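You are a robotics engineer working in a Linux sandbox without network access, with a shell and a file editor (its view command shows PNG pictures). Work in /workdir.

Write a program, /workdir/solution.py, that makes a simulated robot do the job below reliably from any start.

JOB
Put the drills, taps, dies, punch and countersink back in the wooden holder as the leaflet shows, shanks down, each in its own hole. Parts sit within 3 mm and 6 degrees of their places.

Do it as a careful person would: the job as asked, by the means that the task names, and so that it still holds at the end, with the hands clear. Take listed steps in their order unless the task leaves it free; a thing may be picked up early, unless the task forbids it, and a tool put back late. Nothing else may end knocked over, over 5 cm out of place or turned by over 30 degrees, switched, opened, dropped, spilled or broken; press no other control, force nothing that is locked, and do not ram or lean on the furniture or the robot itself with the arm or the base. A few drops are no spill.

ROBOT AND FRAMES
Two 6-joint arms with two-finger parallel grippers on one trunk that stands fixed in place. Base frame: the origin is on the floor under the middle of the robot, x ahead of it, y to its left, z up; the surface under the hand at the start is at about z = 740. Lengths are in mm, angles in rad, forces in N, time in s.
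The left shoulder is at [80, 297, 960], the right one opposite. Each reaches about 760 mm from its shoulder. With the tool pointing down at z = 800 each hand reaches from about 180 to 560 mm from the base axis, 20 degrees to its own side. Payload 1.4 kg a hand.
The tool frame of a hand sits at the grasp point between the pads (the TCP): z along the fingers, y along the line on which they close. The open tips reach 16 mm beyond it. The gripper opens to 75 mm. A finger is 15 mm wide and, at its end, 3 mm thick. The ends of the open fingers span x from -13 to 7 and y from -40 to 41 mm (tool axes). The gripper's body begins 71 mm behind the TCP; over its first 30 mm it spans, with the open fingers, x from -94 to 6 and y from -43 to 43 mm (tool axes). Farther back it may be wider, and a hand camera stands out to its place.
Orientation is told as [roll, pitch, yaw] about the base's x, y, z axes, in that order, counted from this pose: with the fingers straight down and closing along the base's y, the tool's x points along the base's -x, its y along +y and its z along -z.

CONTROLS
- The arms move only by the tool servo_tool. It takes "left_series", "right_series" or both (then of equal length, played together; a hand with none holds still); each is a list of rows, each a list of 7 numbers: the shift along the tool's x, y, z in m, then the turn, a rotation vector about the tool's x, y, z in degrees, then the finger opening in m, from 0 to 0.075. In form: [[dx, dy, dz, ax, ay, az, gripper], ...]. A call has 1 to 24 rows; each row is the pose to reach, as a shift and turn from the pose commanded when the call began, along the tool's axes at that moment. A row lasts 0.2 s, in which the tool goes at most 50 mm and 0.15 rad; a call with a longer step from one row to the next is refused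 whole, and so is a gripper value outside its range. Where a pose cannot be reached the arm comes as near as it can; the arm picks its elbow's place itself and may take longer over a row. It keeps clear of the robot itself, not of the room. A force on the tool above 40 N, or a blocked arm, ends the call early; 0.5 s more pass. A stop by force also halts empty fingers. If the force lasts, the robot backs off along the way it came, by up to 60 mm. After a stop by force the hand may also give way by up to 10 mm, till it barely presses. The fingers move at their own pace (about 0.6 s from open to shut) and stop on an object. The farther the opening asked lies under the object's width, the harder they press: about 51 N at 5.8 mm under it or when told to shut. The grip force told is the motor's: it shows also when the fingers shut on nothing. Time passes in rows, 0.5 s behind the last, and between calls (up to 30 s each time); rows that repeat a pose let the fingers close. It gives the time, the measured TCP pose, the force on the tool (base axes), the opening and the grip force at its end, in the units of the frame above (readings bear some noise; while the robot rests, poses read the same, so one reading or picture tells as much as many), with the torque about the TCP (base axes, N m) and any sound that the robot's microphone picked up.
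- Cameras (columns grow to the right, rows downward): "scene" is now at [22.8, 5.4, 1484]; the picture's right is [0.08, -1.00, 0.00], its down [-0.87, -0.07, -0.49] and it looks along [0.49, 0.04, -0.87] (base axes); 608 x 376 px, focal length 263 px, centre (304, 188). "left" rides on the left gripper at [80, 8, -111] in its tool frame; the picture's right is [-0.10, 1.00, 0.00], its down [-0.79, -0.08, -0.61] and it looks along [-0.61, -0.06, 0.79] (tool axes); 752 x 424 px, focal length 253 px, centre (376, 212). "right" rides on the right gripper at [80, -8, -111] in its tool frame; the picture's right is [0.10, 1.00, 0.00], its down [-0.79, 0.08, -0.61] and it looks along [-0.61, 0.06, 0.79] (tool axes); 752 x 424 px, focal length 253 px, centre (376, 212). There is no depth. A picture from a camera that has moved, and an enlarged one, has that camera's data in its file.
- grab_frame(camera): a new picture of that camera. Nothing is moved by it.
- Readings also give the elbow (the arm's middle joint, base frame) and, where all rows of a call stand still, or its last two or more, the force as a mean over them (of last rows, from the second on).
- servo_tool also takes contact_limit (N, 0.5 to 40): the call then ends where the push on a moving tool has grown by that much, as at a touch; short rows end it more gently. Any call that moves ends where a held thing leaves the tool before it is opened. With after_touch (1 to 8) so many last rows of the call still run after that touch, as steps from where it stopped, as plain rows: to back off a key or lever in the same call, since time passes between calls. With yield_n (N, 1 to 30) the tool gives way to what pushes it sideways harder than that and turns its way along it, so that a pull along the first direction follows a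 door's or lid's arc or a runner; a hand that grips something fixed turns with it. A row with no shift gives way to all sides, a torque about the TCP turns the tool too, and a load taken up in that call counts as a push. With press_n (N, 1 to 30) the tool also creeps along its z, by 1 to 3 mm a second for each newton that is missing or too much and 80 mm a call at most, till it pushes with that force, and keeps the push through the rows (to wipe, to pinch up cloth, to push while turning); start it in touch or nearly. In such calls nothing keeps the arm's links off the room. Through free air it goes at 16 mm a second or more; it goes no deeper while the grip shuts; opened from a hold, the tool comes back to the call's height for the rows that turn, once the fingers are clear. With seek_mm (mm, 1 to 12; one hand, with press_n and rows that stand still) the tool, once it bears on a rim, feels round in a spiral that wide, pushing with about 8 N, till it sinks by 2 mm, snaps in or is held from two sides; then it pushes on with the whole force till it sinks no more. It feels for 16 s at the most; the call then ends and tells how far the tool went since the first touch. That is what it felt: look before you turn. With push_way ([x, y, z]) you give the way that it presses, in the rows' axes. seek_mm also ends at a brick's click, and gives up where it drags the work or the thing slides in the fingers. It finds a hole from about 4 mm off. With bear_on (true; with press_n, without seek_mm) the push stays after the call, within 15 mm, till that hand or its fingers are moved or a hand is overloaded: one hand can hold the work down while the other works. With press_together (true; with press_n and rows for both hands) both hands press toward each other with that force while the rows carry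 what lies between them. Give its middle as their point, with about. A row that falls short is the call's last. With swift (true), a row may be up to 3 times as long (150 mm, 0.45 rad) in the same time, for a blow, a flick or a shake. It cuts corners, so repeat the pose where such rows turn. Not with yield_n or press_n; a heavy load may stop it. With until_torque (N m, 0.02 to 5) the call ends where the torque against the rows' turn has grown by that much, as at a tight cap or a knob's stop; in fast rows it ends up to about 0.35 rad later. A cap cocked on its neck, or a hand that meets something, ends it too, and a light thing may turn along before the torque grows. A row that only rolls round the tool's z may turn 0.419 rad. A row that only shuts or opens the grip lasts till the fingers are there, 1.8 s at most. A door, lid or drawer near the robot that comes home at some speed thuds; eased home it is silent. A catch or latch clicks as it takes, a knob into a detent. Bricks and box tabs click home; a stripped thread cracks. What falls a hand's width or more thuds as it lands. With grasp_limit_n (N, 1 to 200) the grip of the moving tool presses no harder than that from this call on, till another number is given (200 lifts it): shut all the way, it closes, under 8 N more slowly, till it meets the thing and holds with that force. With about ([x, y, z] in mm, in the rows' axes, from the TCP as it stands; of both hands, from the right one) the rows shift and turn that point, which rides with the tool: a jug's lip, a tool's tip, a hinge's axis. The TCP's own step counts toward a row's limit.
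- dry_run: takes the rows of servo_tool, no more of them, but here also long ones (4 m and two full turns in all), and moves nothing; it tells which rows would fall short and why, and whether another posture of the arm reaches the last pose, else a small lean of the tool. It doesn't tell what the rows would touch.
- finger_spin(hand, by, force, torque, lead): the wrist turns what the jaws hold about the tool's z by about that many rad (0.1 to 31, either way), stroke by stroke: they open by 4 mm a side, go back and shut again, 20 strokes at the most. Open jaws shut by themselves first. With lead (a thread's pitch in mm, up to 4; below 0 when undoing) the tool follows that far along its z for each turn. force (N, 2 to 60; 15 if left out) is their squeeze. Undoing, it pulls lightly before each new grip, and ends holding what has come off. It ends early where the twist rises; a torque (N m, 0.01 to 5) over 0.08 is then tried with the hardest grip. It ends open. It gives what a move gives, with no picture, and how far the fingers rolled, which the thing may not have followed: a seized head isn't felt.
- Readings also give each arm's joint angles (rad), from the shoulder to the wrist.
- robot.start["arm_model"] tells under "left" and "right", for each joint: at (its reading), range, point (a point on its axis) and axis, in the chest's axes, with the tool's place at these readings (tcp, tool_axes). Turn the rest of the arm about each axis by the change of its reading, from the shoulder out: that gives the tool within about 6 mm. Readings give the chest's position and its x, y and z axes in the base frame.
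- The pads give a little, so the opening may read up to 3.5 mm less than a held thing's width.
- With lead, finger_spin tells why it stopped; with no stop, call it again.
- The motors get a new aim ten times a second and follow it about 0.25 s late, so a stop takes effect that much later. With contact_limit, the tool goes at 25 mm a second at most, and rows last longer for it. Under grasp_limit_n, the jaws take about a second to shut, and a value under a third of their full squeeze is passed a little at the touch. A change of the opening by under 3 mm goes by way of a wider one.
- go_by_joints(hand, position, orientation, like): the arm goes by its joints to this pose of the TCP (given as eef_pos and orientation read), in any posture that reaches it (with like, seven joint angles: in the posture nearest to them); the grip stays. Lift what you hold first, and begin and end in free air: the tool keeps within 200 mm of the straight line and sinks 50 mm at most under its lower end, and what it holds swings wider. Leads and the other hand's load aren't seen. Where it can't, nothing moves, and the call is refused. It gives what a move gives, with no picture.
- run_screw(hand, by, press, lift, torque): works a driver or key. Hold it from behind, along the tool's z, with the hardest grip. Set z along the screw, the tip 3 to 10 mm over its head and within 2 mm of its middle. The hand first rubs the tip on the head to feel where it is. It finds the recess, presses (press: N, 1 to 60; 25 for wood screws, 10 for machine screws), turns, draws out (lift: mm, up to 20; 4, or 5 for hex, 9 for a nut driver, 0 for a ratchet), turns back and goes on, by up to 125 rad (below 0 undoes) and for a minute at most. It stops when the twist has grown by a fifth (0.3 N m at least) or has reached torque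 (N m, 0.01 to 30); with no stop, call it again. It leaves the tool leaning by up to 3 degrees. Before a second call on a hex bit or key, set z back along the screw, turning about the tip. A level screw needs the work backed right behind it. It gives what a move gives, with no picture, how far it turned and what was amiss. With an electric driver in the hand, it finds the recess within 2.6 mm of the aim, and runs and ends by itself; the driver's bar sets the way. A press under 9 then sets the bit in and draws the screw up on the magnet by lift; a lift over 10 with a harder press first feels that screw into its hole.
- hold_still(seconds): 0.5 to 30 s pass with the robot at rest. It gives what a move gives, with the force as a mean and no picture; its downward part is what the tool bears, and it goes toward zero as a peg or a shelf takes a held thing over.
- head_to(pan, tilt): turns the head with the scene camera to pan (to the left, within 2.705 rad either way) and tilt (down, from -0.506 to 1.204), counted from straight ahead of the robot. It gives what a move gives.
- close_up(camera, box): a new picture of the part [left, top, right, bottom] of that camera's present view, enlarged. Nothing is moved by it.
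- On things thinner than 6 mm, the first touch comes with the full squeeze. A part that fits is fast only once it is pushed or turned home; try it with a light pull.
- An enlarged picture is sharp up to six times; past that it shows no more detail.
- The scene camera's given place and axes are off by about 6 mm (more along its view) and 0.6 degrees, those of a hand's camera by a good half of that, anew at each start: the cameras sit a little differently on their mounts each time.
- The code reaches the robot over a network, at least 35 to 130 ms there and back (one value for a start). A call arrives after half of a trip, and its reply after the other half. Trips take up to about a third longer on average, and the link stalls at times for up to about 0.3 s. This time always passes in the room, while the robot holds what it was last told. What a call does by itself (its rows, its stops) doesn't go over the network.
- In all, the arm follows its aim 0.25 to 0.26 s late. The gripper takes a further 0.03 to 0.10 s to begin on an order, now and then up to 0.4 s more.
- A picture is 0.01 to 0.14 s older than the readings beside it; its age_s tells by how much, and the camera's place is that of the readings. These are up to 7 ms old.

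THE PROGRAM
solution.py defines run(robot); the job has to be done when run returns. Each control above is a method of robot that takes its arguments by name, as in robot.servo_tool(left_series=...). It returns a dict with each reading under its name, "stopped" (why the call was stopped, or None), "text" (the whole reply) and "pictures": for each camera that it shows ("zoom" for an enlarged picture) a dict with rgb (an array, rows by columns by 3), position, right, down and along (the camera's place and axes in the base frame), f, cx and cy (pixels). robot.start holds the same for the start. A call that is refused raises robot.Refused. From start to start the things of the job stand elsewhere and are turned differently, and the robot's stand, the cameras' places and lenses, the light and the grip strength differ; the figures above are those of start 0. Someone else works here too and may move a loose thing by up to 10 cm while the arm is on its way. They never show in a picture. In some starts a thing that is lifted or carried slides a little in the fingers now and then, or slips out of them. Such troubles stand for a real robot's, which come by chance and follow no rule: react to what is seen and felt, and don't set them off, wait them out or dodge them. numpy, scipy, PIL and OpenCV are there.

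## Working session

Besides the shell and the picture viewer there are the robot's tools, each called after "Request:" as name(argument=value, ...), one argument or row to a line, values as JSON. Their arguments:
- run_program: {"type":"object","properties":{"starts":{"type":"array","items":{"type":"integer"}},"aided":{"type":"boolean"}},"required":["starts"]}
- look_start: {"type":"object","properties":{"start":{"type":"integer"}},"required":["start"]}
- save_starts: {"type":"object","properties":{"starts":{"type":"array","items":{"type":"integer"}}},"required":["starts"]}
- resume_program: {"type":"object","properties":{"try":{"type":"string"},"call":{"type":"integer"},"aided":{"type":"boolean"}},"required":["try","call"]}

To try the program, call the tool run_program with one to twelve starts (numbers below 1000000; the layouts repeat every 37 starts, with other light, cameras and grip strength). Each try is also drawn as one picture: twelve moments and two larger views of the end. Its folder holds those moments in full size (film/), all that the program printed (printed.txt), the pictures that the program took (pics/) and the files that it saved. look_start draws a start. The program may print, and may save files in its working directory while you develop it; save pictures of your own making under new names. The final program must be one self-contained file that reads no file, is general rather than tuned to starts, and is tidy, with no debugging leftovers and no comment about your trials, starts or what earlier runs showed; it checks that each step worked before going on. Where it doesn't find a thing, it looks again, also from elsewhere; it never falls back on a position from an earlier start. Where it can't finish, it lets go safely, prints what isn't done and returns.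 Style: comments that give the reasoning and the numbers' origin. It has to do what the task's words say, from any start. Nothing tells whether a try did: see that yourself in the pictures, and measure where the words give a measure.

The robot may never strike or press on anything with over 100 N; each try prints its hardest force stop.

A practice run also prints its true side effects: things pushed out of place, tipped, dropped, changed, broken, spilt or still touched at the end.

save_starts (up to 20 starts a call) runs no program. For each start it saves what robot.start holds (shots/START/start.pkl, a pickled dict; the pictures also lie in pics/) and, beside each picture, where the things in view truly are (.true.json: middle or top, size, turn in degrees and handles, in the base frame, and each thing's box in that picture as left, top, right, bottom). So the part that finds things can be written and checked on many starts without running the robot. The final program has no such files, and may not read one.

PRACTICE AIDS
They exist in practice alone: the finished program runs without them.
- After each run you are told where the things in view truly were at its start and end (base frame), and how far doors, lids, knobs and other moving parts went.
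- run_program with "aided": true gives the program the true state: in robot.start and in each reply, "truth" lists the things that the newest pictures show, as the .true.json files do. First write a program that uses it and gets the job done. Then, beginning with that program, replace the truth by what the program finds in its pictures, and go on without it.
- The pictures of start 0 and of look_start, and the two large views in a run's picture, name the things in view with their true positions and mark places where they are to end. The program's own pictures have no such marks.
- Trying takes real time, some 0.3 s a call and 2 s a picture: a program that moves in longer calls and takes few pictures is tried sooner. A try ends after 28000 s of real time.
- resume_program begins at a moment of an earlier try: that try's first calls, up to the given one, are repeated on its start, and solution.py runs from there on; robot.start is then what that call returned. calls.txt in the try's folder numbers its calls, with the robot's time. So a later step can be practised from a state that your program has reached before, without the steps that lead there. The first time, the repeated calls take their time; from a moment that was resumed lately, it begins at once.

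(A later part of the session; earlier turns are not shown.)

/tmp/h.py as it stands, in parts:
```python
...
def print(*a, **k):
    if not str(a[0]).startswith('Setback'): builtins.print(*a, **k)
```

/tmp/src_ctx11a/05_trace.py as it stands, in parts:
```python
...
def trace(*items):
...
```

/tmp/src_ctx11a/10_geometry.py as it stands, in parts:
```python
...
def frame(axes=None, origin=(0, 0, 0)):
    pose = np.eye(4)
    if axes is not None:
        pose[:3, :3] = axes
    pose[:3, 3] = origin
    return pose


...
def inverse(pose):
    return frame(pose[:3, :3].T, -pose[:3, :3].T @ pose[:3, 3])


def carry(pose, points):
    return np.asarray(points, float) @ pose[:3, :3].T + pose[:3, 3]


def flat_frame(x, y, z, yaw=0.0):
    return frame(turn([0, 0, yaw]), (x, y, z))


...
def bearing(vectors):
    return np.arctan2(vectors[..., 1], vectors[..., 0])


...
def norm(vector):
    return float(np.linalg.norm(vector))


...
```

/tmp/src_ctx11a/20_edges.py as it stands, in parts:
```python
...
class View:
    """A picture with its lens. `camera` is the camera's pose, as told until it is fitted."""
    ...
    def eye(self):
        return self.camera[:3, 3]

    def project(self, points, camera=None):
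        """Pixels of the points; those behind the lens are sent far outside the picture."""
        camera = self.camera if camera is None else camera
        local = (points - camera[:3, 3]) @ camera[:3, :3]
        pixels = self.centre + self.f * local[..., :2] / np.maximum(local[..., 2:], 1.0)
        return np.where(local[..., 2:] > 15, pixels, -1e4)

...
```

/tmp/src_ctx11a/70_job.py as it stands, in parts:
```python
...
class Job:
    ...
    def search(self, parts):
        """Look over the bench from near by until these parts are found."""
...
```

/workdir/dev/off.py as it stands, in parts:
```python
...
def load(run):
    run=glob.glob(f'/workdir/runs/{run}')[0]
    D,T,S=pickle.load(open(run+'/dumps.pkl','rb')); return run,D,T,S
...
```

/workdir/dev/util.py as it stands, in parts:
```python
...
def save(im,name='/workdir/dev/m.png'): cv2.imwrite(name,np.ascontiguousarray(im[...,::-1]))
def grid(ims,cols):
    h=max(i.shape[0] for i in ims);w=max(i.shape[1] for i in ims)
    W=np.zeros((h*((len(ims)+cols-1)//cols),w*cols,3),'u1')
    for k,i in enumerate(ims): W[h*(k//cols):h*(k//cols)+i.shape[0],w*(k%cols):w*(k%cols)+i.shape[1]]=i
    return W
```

```bash
cd /workdir/dev; cat ov.py; cat harness.py; sed -n 1,60p src/30_things.py; grep -n "^def scan" -A32 src/20_edges.py; ls /workdir/shots | wc -l; ls /workdir/shots | tr '\n' ' '; ls /workdir/shots/0 /workdir/shots/0/pics
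```

```text
# ov.py RUNDIR scale cols n[:name][:crop]... : overlays of logged measurements
from util import *
import glob
from PIL import Image
def getview(run,n,cam=None):
    n-=sum(int(l.split()[0][1:])<n for l in open(run+'/trace.txt') if 'was refused' in l and l.startswith('#'))
    calls=[int(l.split()[0]) for l in open(run+'/calls.txt') if 'close_up' in l or 'grab_frame' in l]
    f=sorted(glob.glob(f'{run}/pics/*.png'),key=lambda f:int(f.split('/')[-1].split('_')[0]))[3:][calls.index(n)]; j=json.load(open(f[:-4]+'.json'))
    j['rgb']=np.array(Image.open(f).convert('RGB')); v=View(j)
    if cam is not None: v.camera=cam
    return v
if __name__=='__main__':
    run=glob.glob(f'/workdir/runs/{sys.argv[1]}*')[0]; LOG,H=pickle.load(open(run+'/log.pkl','rb')); sc=float(sys.argv[2]); ims=[]
    for a in sys.argv[4:]:
        n,name,crop=(a.split(':')+['',''])[:3]; n=int(n); E=[e for e in LOG if e[0]==n and name in e[2]]
        v=getview(run,n,E[-1][1] if E else None); im=draw(v,[(E[-1][5],(255,0,0))] if E else [],sc,.8)
        if crop and E:
            c=(v.project(E[-1][5]).mean(0)*sc).astype(int); h=int(int(crop)*sc); im=im[max(0,c[1]-h):c[1]+h,max(0,c[0]-h):c[0]+h]
        im=np.ascontiguousarray(im); cv2.putText(im,str(n),(3,14),0,.5,(0,0,255),1); ims.append(im)
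    save(grid(ims,int(sys.argv[3])))


# ---- dev harness ----
import sys, copy, pickle, time, traceback, json
_run = run
class Counted:
    def __init__(s, r): s.r = r; s.n = 0; s.start = r.start; s.Refused = r.Refused; s.clock = 0
    def __getattr__(s, name):
        f = getattr(s.r, name)
        def g(*a, **k):
            s.n += 1; out = f(*a, **k); s.clock = out.get('clock', s.clock)
            if 'truth' in out and name in ('grab_frame','close_up'): TRUTH[s.n] = out['truth']
            if name == 'servo_tool':
                sd = 'left' if 'left_series' in k else 'right'
                MOVES.append(f"#{s.n} {sd} rows {len(k[sd+'_series'])} pos {np.round(out[sd+'_eef_pos'])} ori {np.round(out[sd+'_orientation'],2)} F {np.round(out[sd+'_force'])} gap {out[sd+'_finger_gap']} elbow {np.round(out[sd+'_elbow'])} q {np.round(out[sd+'_joint angles'],2)} by {sys._getframe(3).f_code.co_name}<{sys._getframe(4).f_code.co_name}")
            if s.n > LIMIT: raise KeyboardInterrupt
            if out.get('stopped'): trace('STOPPED', s.n, out['stopped'])
            t = out.get('text', '')
            for l in t.splitlines():
                if any(w in l.lower() for w in ('sound', 'thud', 'click', 'short', 'heard')): trace('TEXT', s.n, l[:200])
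            return out
        return g
LIMIT = 10**6; MOVES = []; LOG = []; TRUTH = {}; DUMPS = []
def snap(b):
    return dict(things={getattr(t,'name',type(t).__name__):(t.pose, getattr(t,'place',None), t.spread) for t in (b.holder,b.rack,b.leaflet,*b.parts)},
                arms=[dict({k:v for k,v in vars(a).items() if k in ('angles','error','spread','gap','opening','mount','hold','aim','told','mount_share')}, load=a.load and a.load.name) for a in b.arms])
def run(robot):
    R = Counted(robot); t0 = time.time(); pickle.dump(dict(robot.start), open('start.pkl', 'wb'))
    _trace = globals()['trace']
    globals()['trace'] = lambda *a: _trace(f'#{R.n}', *a)
    _pic, _meas = Arm.picture, Bench.measure
    def pic(self, *a, **k):
        v = _pic(self, *a, **k); v.n = R.n; return v
    def meas(self, views, thing, *a, **k):
      out = _meas(self, views, thing, *a, **k)
      for view in views:
        e = self.visible(view, thing, out[0])
        LOG.append((getattr(view, 'n', -1), view.camera, getattr(thing, 'name', 'rack'), out[0], min(out[2]), carry(out[0], e.points).astype('f4')))
      return out
    Arm.picture, Bench.measure = pic, meas
    _vol = Job.views_of_load
    def vol(self, arm, lookers):
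        views = _vol(self, arm, lookers)
        DUMPS.append((sys._getframe(1).f_code.co_name, arm.side, [(v.n, v.camera) for v in views], copy.deepcopy(snap(self.bench))))
        return views
    Job.views_of_load = vol
    _ex = Bench.examine
    def ex(self, arm, view, part, rough, level):
        if level < 4: DUMPS.append(('examine', arm.side, [(view.n, view.camera)], copy.deepcopy(snap(self)), part.name))
        self.seen = rough
        out = _ex(self, arm, view, part, rough, level)
        LOG.append((view.n, view.camera, part.name, self.seen, out[0], carry(self.seen, self.visible(view, part, self.seen).points).astype('f4')))
        return out
    Bench.examine = ex
    G = globals(); _rf, _lr = G['refine'], G['likely_rests']
    def rf(bench, views, part, pose, sunk):
        out = _rf(bench, views, part, pose, sunk)
        DUMPS.append(('refine', None, [(v.n, v.camera) for v in views], copy.deepcopy(snap(bench)), part.name, pose, out))
        for view in views: LOG.append((view.n, view.camera, part.name, out[1], out[0], carry(out[1], bench.visible(view, part, out[1]).points).astype('f4')))
        return out
    def lr(bench, views, part, centre):
        DUMPS.append(('stray', None, [(v.n, v.camera) for v in views], copy.deepcopy(snap(bench)), part.name, centre))
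        return _lr(bench, views, part, centre)
    G['refine'], G['likely_rests'] = rf, lr
    _init = Job.__init__; J = []
    def init(self, r): _init(self, r); J.append(self)
    Job.__init__ = init
    try: _run(R)
    except BaseException as e:
        TRACE.append(traceback.format_exc()); print('EXC', repr(e)[:150])
    finally:
        open('trace.txt', 'w').write('\n'.join(TRACE) + '\n')
        b = J[0].bench; open('moves.txt', 'w').write('\n'.join(MOVES) + '\n')
        pickle.dump((LOG, b.holder.pose), open('log.pkl', 'wb'))
        pickle.dump((DUMPS, TRUTH, snap(b)), open('dumps.pkl', 'wb'))
        print('calls', R.n, 'clock', round(R.clock), 'real', round(time.time() - t0), 'seated', sum(p.place == 'seat' for p in b.parts), 'setbacks', sum('SETBACK' in l for l in TRACE), 'lost', sum('LOST' in l for l in TRACE))
# ---------------------------------------------------------------------------------------
# The things of the job, measured in enlarged pictures. Heights count from the bench.
# ---------------------------------------------------------------------------------------

BENCH_Z = 740.0

# The holder's frame: origin under the M8 tap's hole, x toward the leaflet, y to the left.
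COLUMNS = (0.0, -46.0, -98.0, -156.0, -210.0)
DRILL_ROW, TAP_ROW, DIE_ROW = 42.0, 0.0, -48.0
UPPER_TIER, LOWER_TIER = 31.0, 19.0
HOLDER_LEFT, HOLDER_RIGHT = 25.8, -233.9
HOLDER_FRONT, HOLDER_STEP, HOLDER_BACK = -86.0, -20.0, 61.7
BENCH_FRONT, BENCH_BACK, BENCH_LEFT = -233.0, 230.0, 270.0
BENCH_RIGHT = -485.0                        # beyond it lie the neighbour's things
CHAMFER = 1.1                               # at the mouth of every hole and pocket
BORE_PLAY, POCKET_PLAY = 0.72, 1.47         # on the diameter
BORE_FLOOR, POCKET_FLOOR = 8.0, 14.0
LABELS = (                                  # x, y, height, size along x, size along y
    *((25.3, y, UPPER_TIER, 9.3, 20.1) for y in COLUMNS[:4]),
    *((-78.2, y, LOWER_TIER, 12.2, 30.1) for y in COLUMNS[:4]),
    (25.3, COLUMNS[4], UPPER_TIER, 9.3, 32.2), (-12.8, COLUMNS[4], UPPER_TIER, 9.3, 22.2))

# The wash rack's frame: origin under its middle, x along it. Each of its holes is bored for
# one shank, so a part's hole belongs to the rack's shape.
RACK_LENGTH, RACK_WIDTH = 216.0, 80.0
RACK_TOP, RACK_FLOOR, RACK_PLAY = 25.0, 5.0, 1.6

# The leaflet's frame: origin in the middle of its lower edge. It leans back by 15 degrees.
LEAFLET_WIDTH, LEAFLET_HEIGHT, LEAFLET_LEAN, LEAFLET_DEPTH = 420.0, 295.0, 79.0, 121.0

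# A finger's sections in the tool's axes: z, how far it reaches toward -x, its thickness.
FINGER = ((16, -6, 3), (0, -23, 7), (-25, -49, 12), (-48, -80, 21), (-55, -98, 24), (-68, -98, 24))
FINGER_BACK = 6.5                           # the straight edge that faces the camera

EDGE_ON = 0.11      # seen under this angle (rad), the two sides of a label lie two pixels apart


def block(x, y, z):
    """The 2 x 2 x 2 corners of a box (or one layer of them)."""
    return np.array([[[(a, b, c) for b in y] for a in x] for c in z], float)


def gripper_blocks(gap):
    """The gripper as convex blocks: ten of the fingers, then the body, its two motors, the
    camera and its stalk."""
    blocks = [np.concatenate([block((reach, FINGER_BACK), (s * gap / 2, s * (gap / 2 + thick)), (z,))
                              for z, reach, thick in FINGER[i:i + 2]])
              for i in range(len(FINGER) - 1) for s in (-1, 1)]
    camera = [[[(x, y, z) for y in (-24, 24)] for x, z in pair]
              for pair in (((86, -111), (100, -129)), ((69, -124), (82, -142)))]
    return blocks + [block((-100, 6), (-43, 43), (-62, -92)), block((-77, -17), (-30, 30), (-92, -200)),
                     block((-130, -77), (-30, 30), (-130, -190)), np.array(camera, float),
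                     block((-17, 70), (-14, 14), (-118, -134))]


@lru_cache(maxsize=None)
def gripper_solids(gap):
    return [Solid(corners) for corners in gripper_blocks(gap)]


111:def scan(view, edges, poses, width, toll=0.0):
112-    """Score many poses of a thing, from about 0 to 1, by the colours `width` mm to both sides
113-    of its edges. That finds it from up to `width` off, as a start for fit_edges(). Each point
114-    that shows pays the toll, so that it speaks against a pose unless it fits better than that."""
115-    covered = cv2.dilate(view.covered, np.ones((5, 5), np.uint8))
116-    colours = np.where(covered[..., None], np.nan, view.channels)
117-    colours = np.pad(colours, ((1, 1), (1, 1), (0, 0)), constant_values=np.nan)
118-    lens = np.array([[view.f, 0, view.centre[0] + 1.5], [0, view.f, view.centre[1] + 1.5], [0, 0, 1]])
119-    lens = lens @ inverse(view.camera)[:3]
120-    sides = [np.c_[edges.points + s * width * edges.inward, np.ones(len(edges))] for s in (1, -1)]
121-    scores = []
122-    for batch in np.array_split(poses, 1 + len(poses) * len(edges) // 200000):
123-        matrices = (lens @ batch).transpose(1, 2, 0).astype(np.float32)
124-        pair = []
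125-        for points in sides:
126-            across, down, depth = points.astype(np.float32) @ matrices
127-            depth = np.maximum(depth, 1e-3)
128-            pair.append(colours[np.clip(down / depth, 0, view.size[1] + 1).astype(int),
129-                                np.clip(across / depth, 0, view.size[0] + 1).astype(int)])
130-        # Grain and stains give contrasts of some 0.03; a true edge's is mostly over 0.2.
131-        fits = np.clip(contrast(edges, *pair)[1] / 0.2, -1, 1) - 0.15 * (edges.rise == 0)[:, None]
132-        scores.append(np.sign(edges.weight) @ np.nan_to_num(fits - toll) / max(len(edges), 1))
133-    return np.concatenate(scores)
134-
135-
136-def find_edges(view, edges, camera, reach):
137-    """Search `reach` pixels to both sides of each edge point. Gives the pixels found, the
138-    edges' normals there, how far off they lay, and weights that are zero where nothing shows."""
139-    pixels = view.project(edges.points, camera)
140-    along = view.project(edges.points + 0.1 * edges.along, camera) - pixels
141-    inward = view.project(edges.points + 0.1 * edges.inward, camera) - pixels
142-    normals = unit(along[:, ::-1] * [1, -1])
143-    normals *= np.where(np.sum(normals * inward, 1) < 0, -1, 1)[:, None]
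37
0 1 10 11 12 13 14 15 16 17 18 19 2 20 21 22 23 24 25 26 27 28 29 3 30 31 32 33 34 35 36 4 5 6 7 8 9 /workdir/shots/0:
pics
start.pkl

/workdir/shots/0/pics:
000_left.json
000_left.png
000_left.true.json
000_right.json
000_right.png
000_right.true.json
000_scene.json
000_scene.png
000_scene.true.json
```

```bash
cd /workdir/runs/042_start2145/pics; python3 -c "
from PIL import Image
m=Image.new('RGB',(1504,800))
m.paste(Image.open('007_scene.png'),(0,0)); m.paste(Image.open('005_left.png'),(0,376)); m.paste(Image.open('006_right.png'),(752,376)); m.paste(Image.open('000_scene.png'),(752,0))
m.save('/tmp/m.png')"
```

```text
(no output)
```

View /tmp/m.png

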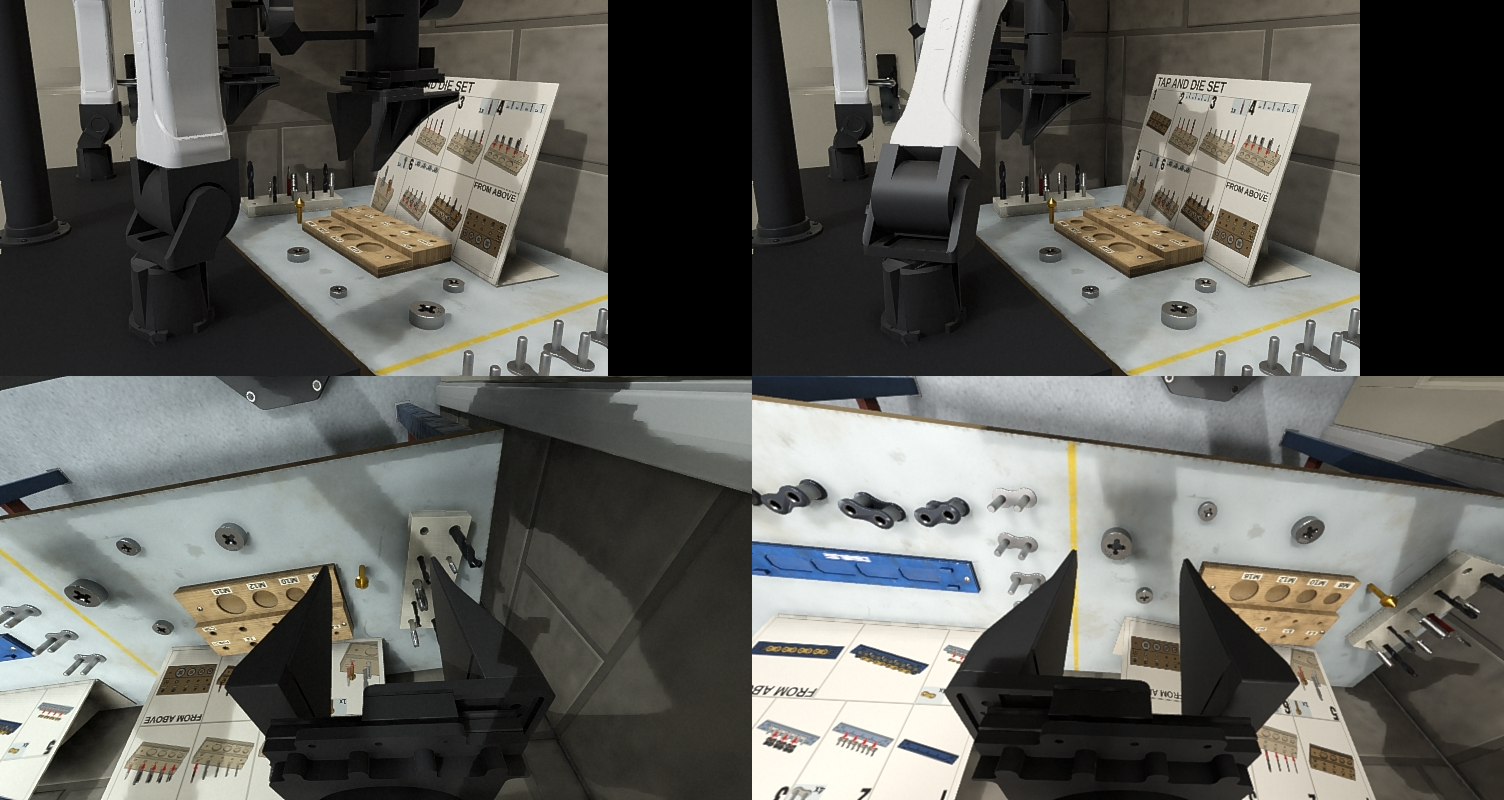

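```bash
cd /workdir/dev; head -c 300 holders2.json; echo; cat > t57.py <<'E'
from off import *
import re
Hs=json.load(open('holders2.json'))
def true_leaflet(l):
    for c in ('scene','left','right'):
        for t in json.load(open(f'/workdir/shots/{l}/pics/000_{c}.true.json')):
            if t['name']=='leaflet': return t
if __name__=='__main__':
    print(json.load(open('/workdir/shots/0/pics/000_scene.true.json')).__class__)
    print(true_leaflet(0))
E
python3 t57.py 2>&1 | cut -c1-300; cat util.py | head -30
```

```text
{"0": [403.6177340401168, 81.19191123083463, 0.27887558666846424, 0.5636318483488005], "1": [499.5068733512775, 74.37578375083288, 0.10791203773281355, 0.2946364223883208], "2": [365.00424288158035, 415.8594739397243, 44.87814363914326, 0.8425660705732869], "3": [504.3001709874618, 270.1252483763066
<class 'dict'>
Traceback (most recent call last):
  File "/workdir/dev/t57.py", line 10, in <module>
    print(true_leaflet(0))
          ~~~~~~~~~~~~^^^
  File "/workdir/dev/t57.py", line 7, in true_leaflet
    if t['name']=='leaflet': return t
       ~^^^^^^^^
TypeError: string indices must be integers, not 'str'
import sys,pickle,json
sys.path.insert(0,'/workdir/dev')
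from lib import *
np.set_printoptions(linewidth=200,suppress=True,precision=2)
def mkview(d):
    v=View.__new__(View); v.__dict__.update(d); v.rgb=v.rgb.astype('f4')
    smooth = cv2.GaussianBlur(v.rgb, (0, 0), 0.7)
    v.channels = np.dstack([smooth.mean(axis=2), smooth[..., 2], smooth[..., 0] - smooth[..., 2]])
    return v
def draw(v,sets,scale=2,gamma=.7):
    im=cv2.resize(((v.rgb/255)**gamma*255).astype('u1'),None,fx=scale,fy=scale,interpolation=cv2.INTER_CUBIC)
    for P,c in sets:
        for p in (v.project(P)+.5)*scale-.5:
            if abs(p).max()<5000: cv2.circle(im,tuple(np.round(p*16).astype(int)),12,c,-1,cv2.LINE_AA,4)
    return im
def save(im,name='/workdir/dev/m.png'): cv2.imwrite(name,np.ascontiguousarray(im[...,::-1]))
def grid(ims,cols):
    h=max(i.shape[0] for i in ims);w=max(i.shape[1] for i in ims)
    W=np.zeros((h*((len(ims)+cols-1)//cols),w*cols,3),'u1')
    for k,i in enumerate(ims): W[h*(k//cols):h*(k//cols)+i.shape[0],w*(k%cols):w*(k%cols)+i.shape[1]]=i
    return W
```

```bash
cd /workdir/dev; cat > t57.py <<'E'
from off import *
import re
Hs=json.load(open('holders2.json'))
def things_of(l,c):
    j=json.load(open(f'/workdir/shots/{l}/pics/000_{c}.true.json'))
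    return j if isinstance(j,list) else next(v for v in j.values() if isinstance(v,list) and v and isinstance(v[0],dict))
def true_leaflet(l):
    x,y,yaw,_=Hs[str(l)]; H=flat_frame(x,y,740,np.radians(yaw))
    for c in ('scene','left','right'):
        for t in things_of(l,c):
            if t['name']=='leaflet':
                a=np.radians((t['yaw']+90-yaw+90)%180-90+yaw); L=flat_frame(*t['centre'][:2],740,a)@frame(None,(-60.5,0,0))
                L=inverse(H)@L; return np.array([L[0,3],L[1,3],np.degrees(bearing(L[:3,0]))])
if __name__=='__main__':
    TL={l:true_leaflet(l) for l in range(37)}
    print(np.array([TL[l] for l in range(37) if TL[l] is not None]).round(0).T)
    for f in sorted(glob.glob('/workdir/runs/0[2-4]*/trace.txt')):
        L=[re.search(r'leaflet (\S+) \[(\S+) (\S+)',l) for l in open(f) if ' leaflet ' in l]
        L=[m for m in L if m]
        if not L: continue
        s=int(f.split('start')[1].split('/')[0].split('_')[0]); t=TL[s%37]
        if t is None: continue
        e=np.array([float(L[-1][2]),float(L[-1][3])])-t[:2]
        if abs(e[0])>8 or abs(e[1])>20: print(f.split('/')[3],s%37,[m[1] for m in L],e.round(),t.round())
        else: print('ok',end=' ')
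E
python3 t57.py 2>&1 | cut -c1-400 | sed 's/\(ok \)\{1,\}/OK /g' | head -50; python3 t57.py | grep -o "ok" | wc -l
```

```text
[[  79.  107.   80.   87.  119.  110.   94.  107.   99.  110.  130.]
 [ -61. -144.  -70. -214. -131.  -73.  -89.  -32. -131.  -94. -123.]
 [   1.   -1.    2.   -6.   -1.   -2.   -3.   -3.    4.   -0.    0.]]
020_start0 0 ['0.33', '0.52', '0.66'] [32.  1.] [ 79. -61.   1.]
020_start4 4 ['0.35', '0.63', '0.77', '0.78'] [35. -2.] [ 80. -70.   2.]
021_start4 4 ['0.36', '0.67', '0.8', '0.81', '1.04', '1.04', '1.19', '1.19', '1.35', '1.35', '1.54', '1.52'] [-17.  -6.] [ 80. -70.   2.]
022_start4 4 ['0.36', '0.65', '0.78', '0.79', '1.05', '1.05', '1.17', '1.23', '1.24', '1.59', '1.79'] [31. -6.] [ 80. -70.   2.]
022_start6 6 ['0.36', '0.71'] [ 28. 110.] [  87. -214.   -6.]
OK 029_start50 13 ['0.71', '0.89', '1.08'] [9. 1.] [ 94. -89.  -3.]
029_start66 29 ['0.71', '1.02', '1.29', '1.65', '1.77', '2.15', '2.31'] [12. 11.] [  99. -131.    4.]
030_start50 13 ['0.71', '0.87', '1.09'] [9. 1.] [ 94. -89.  -3.]
OK 033_start117 6 ['0.47', '0.81', '1.15'] [ 28. 110.] [  87. -214.   -6.]
OK 035_start142 31 ['0.83', '1.1', '1.36'] [13.  6.] [110. -94.  -0.]
OK 041_start2101 29 ['0.78', '1.09', '1.29', '1.63', '1.73', '2', '2.29', '2.45', '2.61', '2.88'] [12.  7.] [  99. -131.    4.]
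OK 
14
```

```bash
cd /workdir/dev; cat > t58.py <<'E'
from t57 import *
import os
out={}; moved=[]
for f in sorted(glob.glob('/workdir/runs/0*/dumps.pkl')):
    try: D,T,S=pickle.load(open(f,'rb'))
    except Exception as e: continue
    s=int(re.search(r'start(\d+)',f)[1]); first=last=None
    for n in sorted(T):
        for t in T[n]:
            if t['name']=='leaflet':
                if first is None: first=t; out.setdefault(s%37,t)
                if last is not None and norm(np.array(t['centre'])-last['centre'])>2: moved.append((f.split('/')[3],n,last['centre'],t['centre'],t['yaw']-last['yaw']))
                last=t
for l in range(37):
    for c in ('scene','left','right'):
        for t in things_of(l,c):
            if t['name']=='leaflet': out[l]=t
json.dump(out,open('leaflets.json','w'))
print(sorted(out)); print({tuple(t['size']) for t in out.values()})
for m in moved[:30]: print(m)
E
OMP_NUM_THREADS=1 python3 t58.py 2>&1 | cut -c1-300
```

```text
[0, 1, 2, 3, 4, 5, 6, 7, 8, 9, 10, 11, 12, 13, 14, 15, 16, 17, 18, 19, 20, 21, 22, 23, 24, 25, 26, 27, 28, 29, 30, 31, 32, 33, 34, 35, 36]
{(420.0, 121.0, 295.0)}
('023_start2', 345, [586.0, 432.0, 887.0], [589.0, 434.0, 887.0], -1.0)
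('027_start58', 499, [732.0, 41.0, 887.0], [763.0, 42.0, 887.0], -8.0)
('042_start2130', 122, [732.0, 41.0, 887.0], [735.0, 41.0, 887.0], 0.0)
('042_start2136', 126, [683.0, -96.0, 887.0], [687.0, -97.0, 887.0], 1.0)
('042_start2136', 178, [687.0, -97.0, 887.0], [690.0, -97.0, 887.0], 1.0)
('042_start2145', 62, [635.0, -8.0, 887.0], [601.0, -215.0, 891.0], 0.0)
('042_start2145', 63, [601.0, -215.0, 891.0], [614.0, -216.0, 889.0], -1.0)
```

```bash
cd /workdir/dev; cat > t59.py <<'E'
from t57 import *
LF=json.load(open('leaflets.json'))
def true_leaflet(l):
    x,y,yaw,_=Hs[str(l)]; H=flat_frame(x,y,740,np.radians(yaw)); t=LF[str(l)]
    a=np.radians((t['yaw']+90-yaw+90)%180-90+yaw); L=flat_frame(*t['centre'][:2],740,a)@frame(None,(-60.5,0,0))
    L=inverse(H)@L; return np.array([L[0,3],L[1,3],np.degrees(bearing(L[:3,0]))])
TL={l:true_leaflet(l) for l in range(37)}
if __name__=='__main__':
    print(np.array([TL[l] for l in range(37)]).round(0).T.astype(int)); k=0
    for f in sorted(glob.glob('/workdir/runs/0[2-4]*/trace.txt')):
        if f.split('/')[3]<'025': continue
        L=[re.search(r'leaflet (\S+) \[(\S+) (\S+)',l) for l in open(f) if ' leaflet ' in l]
        L=[m for m in L if m]
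        if not L: continue
        s=int(re.search(r'start(\d+)',f)[1]); t=TL[s%37]
        e=np.array([float(L[-1][2]),float(L[-1][3])])-t[:2]
        if abs(e[0])>10 or abs(e[1])>20: print(f.split('/')[3],s%37,[m[1] for m in L][:5],e.round(),t.round())
        else: k+=1
    print('good',k)
E
OMP_NUM_THREADS=1 python3 t59.py 2>&1 | cut -c1-200
```

```text
[[  79   87  107  114   80  109   87  119   88  113  127  110   97   94   79  129  115  107   96  111  117   84  104  107  107  114   79  121  130   99  123  110  113   90   90  130   89]
 [ -61 -120 -144 -127  -70 -108 -214 -131 -162 -166  -78  -73  -41  -89    0 -100 -143  -32  -92 -106  -41  -49 -184  -74 -120  -31  -69 -201 -132 -131 -103  -94  -53 -109  -64 -123 -138]
 [   1    2   -1   -2    2   -1   -6   -1   -7   -2    2   -2    3   -3   10    0   -1   -3   -3   -5   -2    5    5   -2   -1    1    4   -3    0    4    0    0   -3    4   -6    0   -8]]
026_start49 12 ['0.18', '0.36', '0.59', '0.84'] [-14.  17.] [ 97. -41.   3.]
026_start64 27 ['0.32', '0.52', '0.58', '0.9'] [ 2. 21.] [ 121. -201.   -3.]
027_start58 21 ['0.18', '0.38'] [-13.   1.] [ 84. -49.   5.]
027_start69 32 ['0.22', '0.41', '0.6', '0.77', '0.99'] [-14.   1.] [113. -53.  -3.]
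028_start58 21 ['0.76', '0.83', '1.08'] [-13.   1.] [ 84. -49.   5.]
028_start69 32 ['0.79', '0.99', '1.23', '1.36', '1.66'] [-10.   1.] [113. -53.  -3.]
029_start58 21 ['0.76', '0.83', '1.07'] [-13.   1.] [ 84. -49.   5.]
029_start66 29 ['0.71', '1.02', '1.29', '1.65', '1.77'] [12. 11.] [  99. -131.    4.]
033_start117 6 ['0.47', '0.81', '1.15'] [ 28. 110.] [  87. -214.   -6.]
033_start119 8 ['0.81', '1.01', '1.16'] [11.  6.] [  88. -162.   -7.]
034_start133 22 ['0.76', '0.95', '1.25'] [-21.   8.] [ 104. -184.    5.]
035_start139 28 ['0.8', '1.18', '1.5'] [-11.  16.] [ 130. -132.    0.]
035_start142 31 ['0.83', '1.1', '1.36'] [13.  6.] [110. -94.  -0.]
035_start147 36 ['0.64', '0.76', '0.94'] [-14.   2.] [  89. -138.   -8.]
037_start1020 21 ['0.72', '0.92', '1.17'] [-13.   1.] [ 84. -49.   5.]
039_start1020 21 ['0.72', '0.92', '1.14'] [-13.   1.] [ 84. -49.   5.]
040_start2019 21 ['0.52', '0.58', '0.7'] [-21.   1.] [ 84. -49.   5.]
040_start2025 27 ['0.8', '1.11', '1.15'] [ 2. 21.] [ 121. -201.   -3.]
041_start2100 28 ['0.76', '0.98', '1.3'] [-11.  16.] [ 130. -132.    0.]
041_start2101 29 ['0.78', '1.09', '1.29', '1.63', '1.73'] [12.  7.] [  99. -131.    4.]
041_start2102 30 ['0.55', '0.75', '1.16'] [-12.  -1.] [ 123. -103.   -0.]
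042_start2130 21 ['0.64', '0.7', '0.94'] [-13.   1.] [ 84. -49.   5.]
042_start2136 27 ['0.79', '1.07', '1.33'] [ 2. 25.] [ 121. -201.   -3.]
042_start2145 36 ['0.46', '0.5', '0.66'] [70. 66.] [  89. -138.   -8.]
good 43
```

```bash
cd /workdir/dev; cat > t60.py <<'E'
from t59 import *
def face(v,L,sc=1.6,m=25):
    up=np.array([79,0,295.]); ln=norm(up); up/=ln
    u=np.arange(210+m,-210-m,-1/sc); w=np.arange(ln+m,-m,-1/sc)
    P=np.zeros((len(w),len(u),3)); P[...,1]=u[None]; P+=w[:,None,None]*up
    px=v.project(carry(L,P.reshape(-1,3))).reshape(len(w),len(u),2).astype('f4')
    return cv2.remap(np.asarray(v.rgb).astype('u1'),px[...,0],px[...,1],cv2.INTER_CUBIC)
def trueL(l):
    x,y,yaw,_=Hs[str(l)]; return flat_frame(x,y,740,np.radians(yaw))@flat_frame(*TL[l][:2],0,np.radians(TL[l][2]))
if __name__=='__main__':
    ims=[]
    for l in (0,6,36,14):
        s=pickle.load(open(f'/workdir/shots/{l}/start.pkl','rb')); v=View(s['pictures']['scene']); v.rgb=s['pictures']['scene']['rgb']
        ims.append(face(v,trueL(l))); print(l,v.eye.round())
    save(grid(ims,2),'/tmp/m.png')
    print([np.round(pickle.load(open(f'/workdir/shots/{l}/start.pkl','rb'))['pictures']['scene']['position']).astype(int).tolist() for l in range(37)])
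E
python3 t60.py; sed -n 1,110p src/20_edges.py
```

```text
0 [  23.    5. 1484.]
6 [  85. -148. 1725.]
36 [ -13.    5. 2067.]
14 [ 178. -180. 1727.]
[[23, 5, 1484], [96, 49, 1719], [249, 49, 1774], [221, 391, 1735], [16, 8, 1478], [19, -92, 2097], [85, -148, 1725], [100, 196, 1687], [154, 108, 1713], [-92, -172, 2022], [204, -722, 1400], [58, 110, 1673], [293, -332, 1709], [-117, -197, 2051], [178, -180, 1727], [-8, -696, 1202], [-14, 48, 1714], [97, 276, 1696], [181, -216, 1766], [8, -13, 2091], [38, -306, 2031], [292, -273, 1704], [112, -222, 1736], [237, -172, 1699], [-263, -843, 2156], [232, -546, 1602], [168, -149, 1758], [65, -220, 2041], [-352, -709, 2178], [308, -592, 1419], [132, -68, 1732], [2, -279, 2028], [240, -609, 1541], [262, -149, 1722], [155, -31, 1759], [73, 112, 1694], [-13, 5, 2067]]
# ---------------------------------------------------------------------------------------
# Pictures, and matching known edges to them
# ---------------------------------------------------------------------------------------

# The channels: brightness, blue (paper on wood), red less blue (wood), red less green (the punch).
LIGHT, BLUE, WARM, RED = range(4)
ANY = (LIGHT, 0)                # an edge that may show as any change of colour
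PLAIN_FOCUS = 253.0             # the focal length of a hand camera's whole picture, in pixels


class View:
    """A picture with its lens. `camera` is the camera's pose, as told until it is fitted."""

    def __init__(self, picture):
        self.rgb = picture["rgb"].astype(np.float32)
        self.size = np.array(self.rgb.shape[1::-1])
        self.f = picture["f"]
        self.centre = np.array([picture["cx"], picture["cy"]]) - 0.5    # in array indices
        axes = np.array([picture["right"], picture["down"], picture["along"]]).T
        self.camera = frame(Rotation.from_matrix(axes).as_matrix(), picture["position"])
        red, green, blue = cv2.split(cv2.GaussianBlur(self.rgb, (0, 0), 0.7))       # takes off the grain
        self.channels = np.dstack([(red + green + blue) / 3, blue, red - blue, red - green])
        self.covered = np.zeros(self.rgb.shape[:2], np.uint8)
        self.anchors = []       # the things by which the camera has been fitted

    @property
    def eye(self):
        return self.camera[:3, 3]

    def project(self, points, camera=None):
        """Pixels of the points; those behind the lens are sent far outside the picture."""
        camera = self.camera if camera is None else camera
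        local = (points - camera[:3, 3]) @ camera[:3, :3]
        pixels = self.centre + self.f * local[..., :2] / np.maximum(local[..., 2:], 1.0)
        return np.where(local[..., 2:] > 15, pixels, -1e4)

    def shows(self, pixels, margin=2):
        return np.all((pixels >= margin) & (pixels < self.size - 1 - margin), axis=-1)

    def cover(self, corners):
        """Mark what a convex body hides, so that scan() leaves it out."""
        outline = self.project(corners)
        outline = outline[outline[:, 0] > -1e4].round().astype(np.int32)
        if len(outline) > 2:
            cv2.fillConvexPoly(self.covered, cv2.convexHull(outline), 1)

    def sample(self, pixels):
        if not len(pixels):
            return np.zeros(pixels.shape[:-1] + (4,))
        return cv2.remap(self.channels, pixels.astype(np.float32), None, cv2.INTER_LINEAR,
                         borderMode=cv2.BORDER_REPLICATE)


class Edges:
    """Points on a thing's edges, each with the edge's direction, the way to its inner side,
    the channel that shows it, whether that rises (1) or falls (-1) toward the inside or may
    do either (0), and a weight."""

    def __init__(self, rows=()):
        self.rows = np.vstack([np.zeros((0, 12)), *rows])
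        self.points, self.along, self.inward = np.split(self.rows[:, :9], 3, axis=1)
        self.channel = self.rows[:, 9].astype(int)
        self.rise, self.weight = self.rows[:, 10], self.rows[:, 11]

    def __len__(self):
        return len(self.rows)

    def only(self, keep):
        return Edges([self.rows[keep]])

    def thinned(self, count):
        """About `count` points of equal weight that stand for all."""
        total = np.cumsum(self.weight)
        picks = np.searchsorted(total, (np.arange(count) + 0.5) / count * total[-1])
        return self.only(np.unique(picks))

    def placed(self, pose):
        axes = pose[:3, :3].T
        return Edges([np.c_[carry(pose, self.points), self.along @ axes, self.inward @ axes,
                            self.rows[:, 9:]]])


def edge_rows(points, along, inward, sense, weight):
    same = np.ones((len(points), 1))
    return np.c_[points, same * along, same * inward, same * [*sense, weight]]


def line_edge(start, end, inward, sense, spacing=2.5, weight=1.0):
    start, end = np.asarray(start, float), np.asarray(end, float)
    count = max(2, int(norm(end - start) / spacing))
    share = (np.arange(count)[:, None] + 1.0) / (count + 1)      # corners are left out
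    return edge_rows(start + share * (end - start), unit(end - start), inward, sense, weight)


def circle_edge(centre, radius, sense, count, weight=1.0):
    out = ring(count)
    return edge_rows(centre + radius * out, np.cross(UP, out), -out, sense, weight)


def contrast(edges, inner, outer):
    """How well pairs of colours (edge points by samples by channels) suit the edges: as it
    is, and relative to the brightness, so that light and shade count alike. The 20 levels added
    to that keep the grain of black from counting."""
    change = inner - outer
    named = np.take_along_axis(change, edges.channel[:, None, None], 2)[..., 0]
    rise = edges.rise[:, None]
    change = np.where(rise == 0, np.hypot(change[..., LIGHT], change[..., WARM]), named * rise)
    return change, change / ((inner + outer)[..., LIGHT] / 2 + 20)
```

View /tmp/m.png

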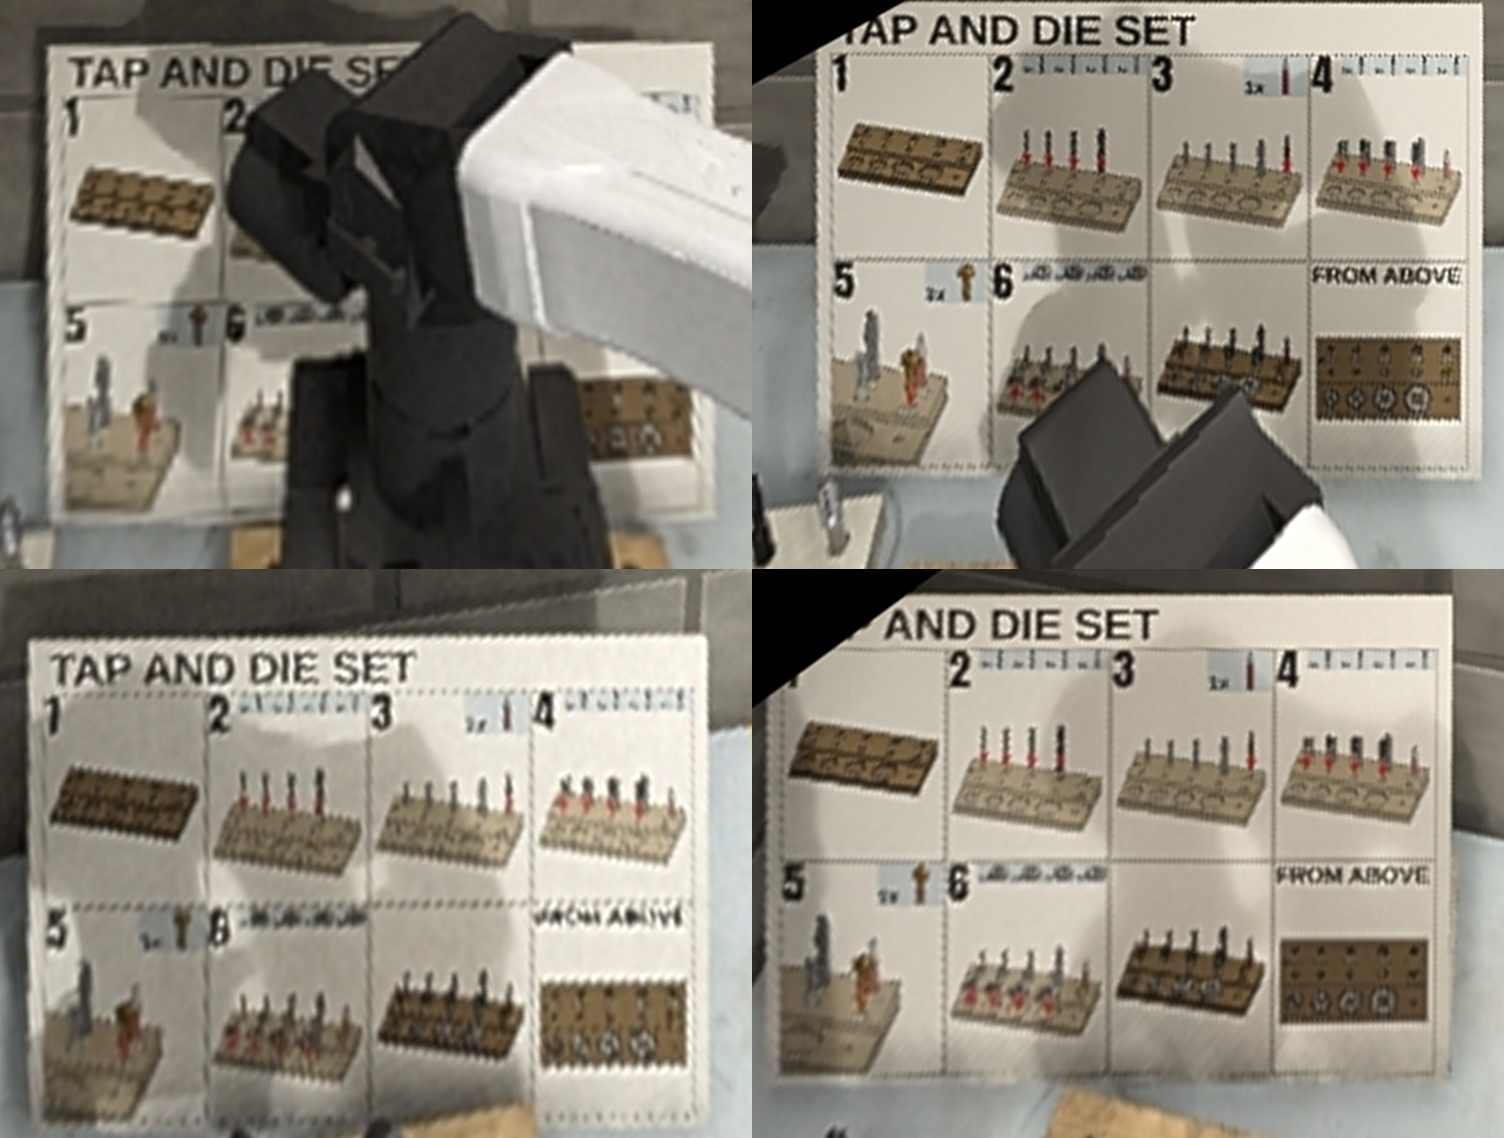

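```bash
cd /workdir/dev; sed -n 143,215p src/20_edges.py; grep -n "^def nudged" -A8 src/10_geometry.py; grep -n "^def doubt" -A8 src/10_geometry.py;  grep -n "^class Thing" -A22 src/30_things.py; grep -n "def outline" -A10 src/30_things.py; cat lib.py | head
```

```text
    normals *= np.where(np.sum(normals * inward, 1) < 0, -1, 1)[:, None]
    way = steps(reach + 0.5, 0.5)
    spots = pixels[:, None] + way[None, :, None] * normals[:, None]
    slope, relative = contrast(edges, *(view.sample(spots + s * normals[:, None]) for s in (1.1, -1.1)))
    peak = (slope[:, 1:-1] >= slope[:, :-2]) & (slope[:, 1:-1] > slope[:, 2:])
    favour = np.exp(-0.5 * (way[1:-1] / reach) ** 2)
    best = np.argmax(np.where(peak, relative[:, 1:-1] * favour, -1), axis=1)
    index = np.arange(len(best))
    before, top, after = (slope[index, best + k] for k in range(3))
    fine = 0.25 * (before - after) / np.minimum(before - 2 * top + after, -1e-6)
    off = way[best + 1] + np.clip(fine, -0.25, 0.25)
    found = pixels + off[:, None] * normals
    # Grain and wood figure give slopes up to about 0.035; true edges 0.1 and more.
    weights = np.clip((relative[index, best + 1] - 0.035) / 0.1, 0, 1) * peak[index, best] * view.shows(found)
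    return found, normals, off, weights * edges.weight


def fit_edges(sightings, place, start, prior, first, guess=None):
    """Fit parameters so that the edges of each (view, edges) meet the picture's. place(parameters)
    gives the camera's pose in the frame of each; prior is the inverse covariance round `start`.
    The search begins `first` pixels of a plain picture wide, from the cameras `guess` if given.
    Gives the parameters, their covariance, and for each sighting the share of edges met."""
    views, models = zip(*sightings)
    owner = np.concatenate([np.full(len(edges), index) for index, edges in enumerate(models)])
    # Blur makes bright things look a pixel or so too wide: each sighting may swell or shrink.
    count, swell = len(start), np.eye(len(models))[owner]
    start, prior = np.r_[start, np.zeros(len(models))], block_diag(prior, np.eye(len(models)))
    values = start
    # The search narrows in four rounds to the width of an edge's blur, which grows with the zoom.
    focus = np.array([view.f for view in views])
    for reaches in np.geomspace(first * focus / PLAIN_FOCUS, 1.7 + focus / 1000, 4):
        cameras, guess, reach = guess or place(values[:count]), None, reaches[owner]
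        hits = map(find_edges, views, models, cameras, reaches)
        found, normals, off, weights = (np.concatenate(column) for column in zip(*hits))

        def misses(trial):
            pixels = map(View.project, views, [edges.points for edges in models], place(trial[:count]))
            return np.sum((np.vstack(list(pixels)) - found) * normals, axis=1) + swell @ trial[count:]

        miss = misses(values)
        slopes = np.array([misses(values + 1e-5 * e) - miss for e in np.eye(len(values))]).T / 1e-5
        for _ in range(4):
            robust = weights / (1 + (off / (0.35 * reach)) ** 2) ** 2
            # Neighbouring points err alike, so each counts as good to one pixel only.
            information = prior + slopes.T @ (robust[:, None] * slopes)
            step = -np.linalg.solve(information, slopes.T @ (robust * miss) + prior @ (values - start))
            values = values + step
            off = miss = miss + slopes @ step
    wanted = np.concatenate([edges.weight for edges in models])
    met = np.minimum(2 * weights, wanted) * (np.abs(miss) < 0.5 * reach)
    return values[:count], np.linalg.inv(information)[:count, :count], met @ swell / (wanted @ swell)


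95:def nudged(pose, step):
96-    """The pose shifted by step[:3] and turned about its origin by step[3:] (base axes)."""
97-    return frame(turn(step[3:]) @ pose[:3, :3], pose[:3, 3] + step[:3])
98-
99-
100-def offset(pose, target):
101-    """The step that nudged() needs to take pose to target."""
102-    return np.r_[target[:3, 3] - pose[:3, 3], turn_vector(target[:3, :3] @ pose[:3, :3].T)]
103-
132:class Thing:
133-    """Something with a pose (None while unknown), that pose's covariance, convex solids, and
134-    edges(eye), which gives what shows from an eye in its own frame."""
135-    pose = None
136-    spread = None
137-    solids = ()
138-
139-    def marks(self, eye):
140-        """The edges by which scan() tells it from other things."""
141-        return self.edges(eye)
142-
143-
144-class Surroundings(Thing):
145-    """What lies round the holder, in its frame: the bench, the wall with the door's frame to the
146-    left, the wall behind, and on the right the neighbour's parts and leaflet."""
147-    solids = [Solid(block(*box)) for box in (
148-        ((-400, 400), (-900, 600), (-100, 0)), ((-700, 400), (330, 600), (0, 800)),
149-        ((BENCH_BACK, 400), (-900, 600), (0, 800)), ((BENCH_FRONT, 400), (-900, BENCH_RIGHT), (0, 42)),
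150-        ((70, 400), (-900, -500), (0, 300)))]
151-
152-    def on_bench(self, points, margin):
153-        """Which points are over our part of the bench, by that margin."""
154-        x, y, _ = carry(inverse(self.pose), points).T
200:    def outline():
201-        """For a first, coarse search: wood inside its rim and none outside, from any side."""
202-        above = np.array([-30.0, -100.0, 500.0])
203-        return Edges(top_rim(HOLDER_LEFT, HOLDER_RIGHT, HOLDER_FRONT, HOLDER_BACK, LOWER_TIER, above,
204-                             (WARM, 1), spacing=18))
205-
206-
207-class Rack(Thing):
208-    def __init__(self, parts):
209-        self.parts = [part for part in parts if part.slot is not None]
210-        self.solids = [Solid(block(np.array([-0.5, 0.5]) * RACK_LENGTH, np.array([-0.5, 0.5]) * RACK_WIDTH,
TRACE = []


def trace(*items):
    import numpy

    def show(item):
        if isinstance(item, (list, tuple)):
            return "[" + " ".join(show(i) for i in item) + "]"
        if isinstance(item, numpy.ndarray):
```

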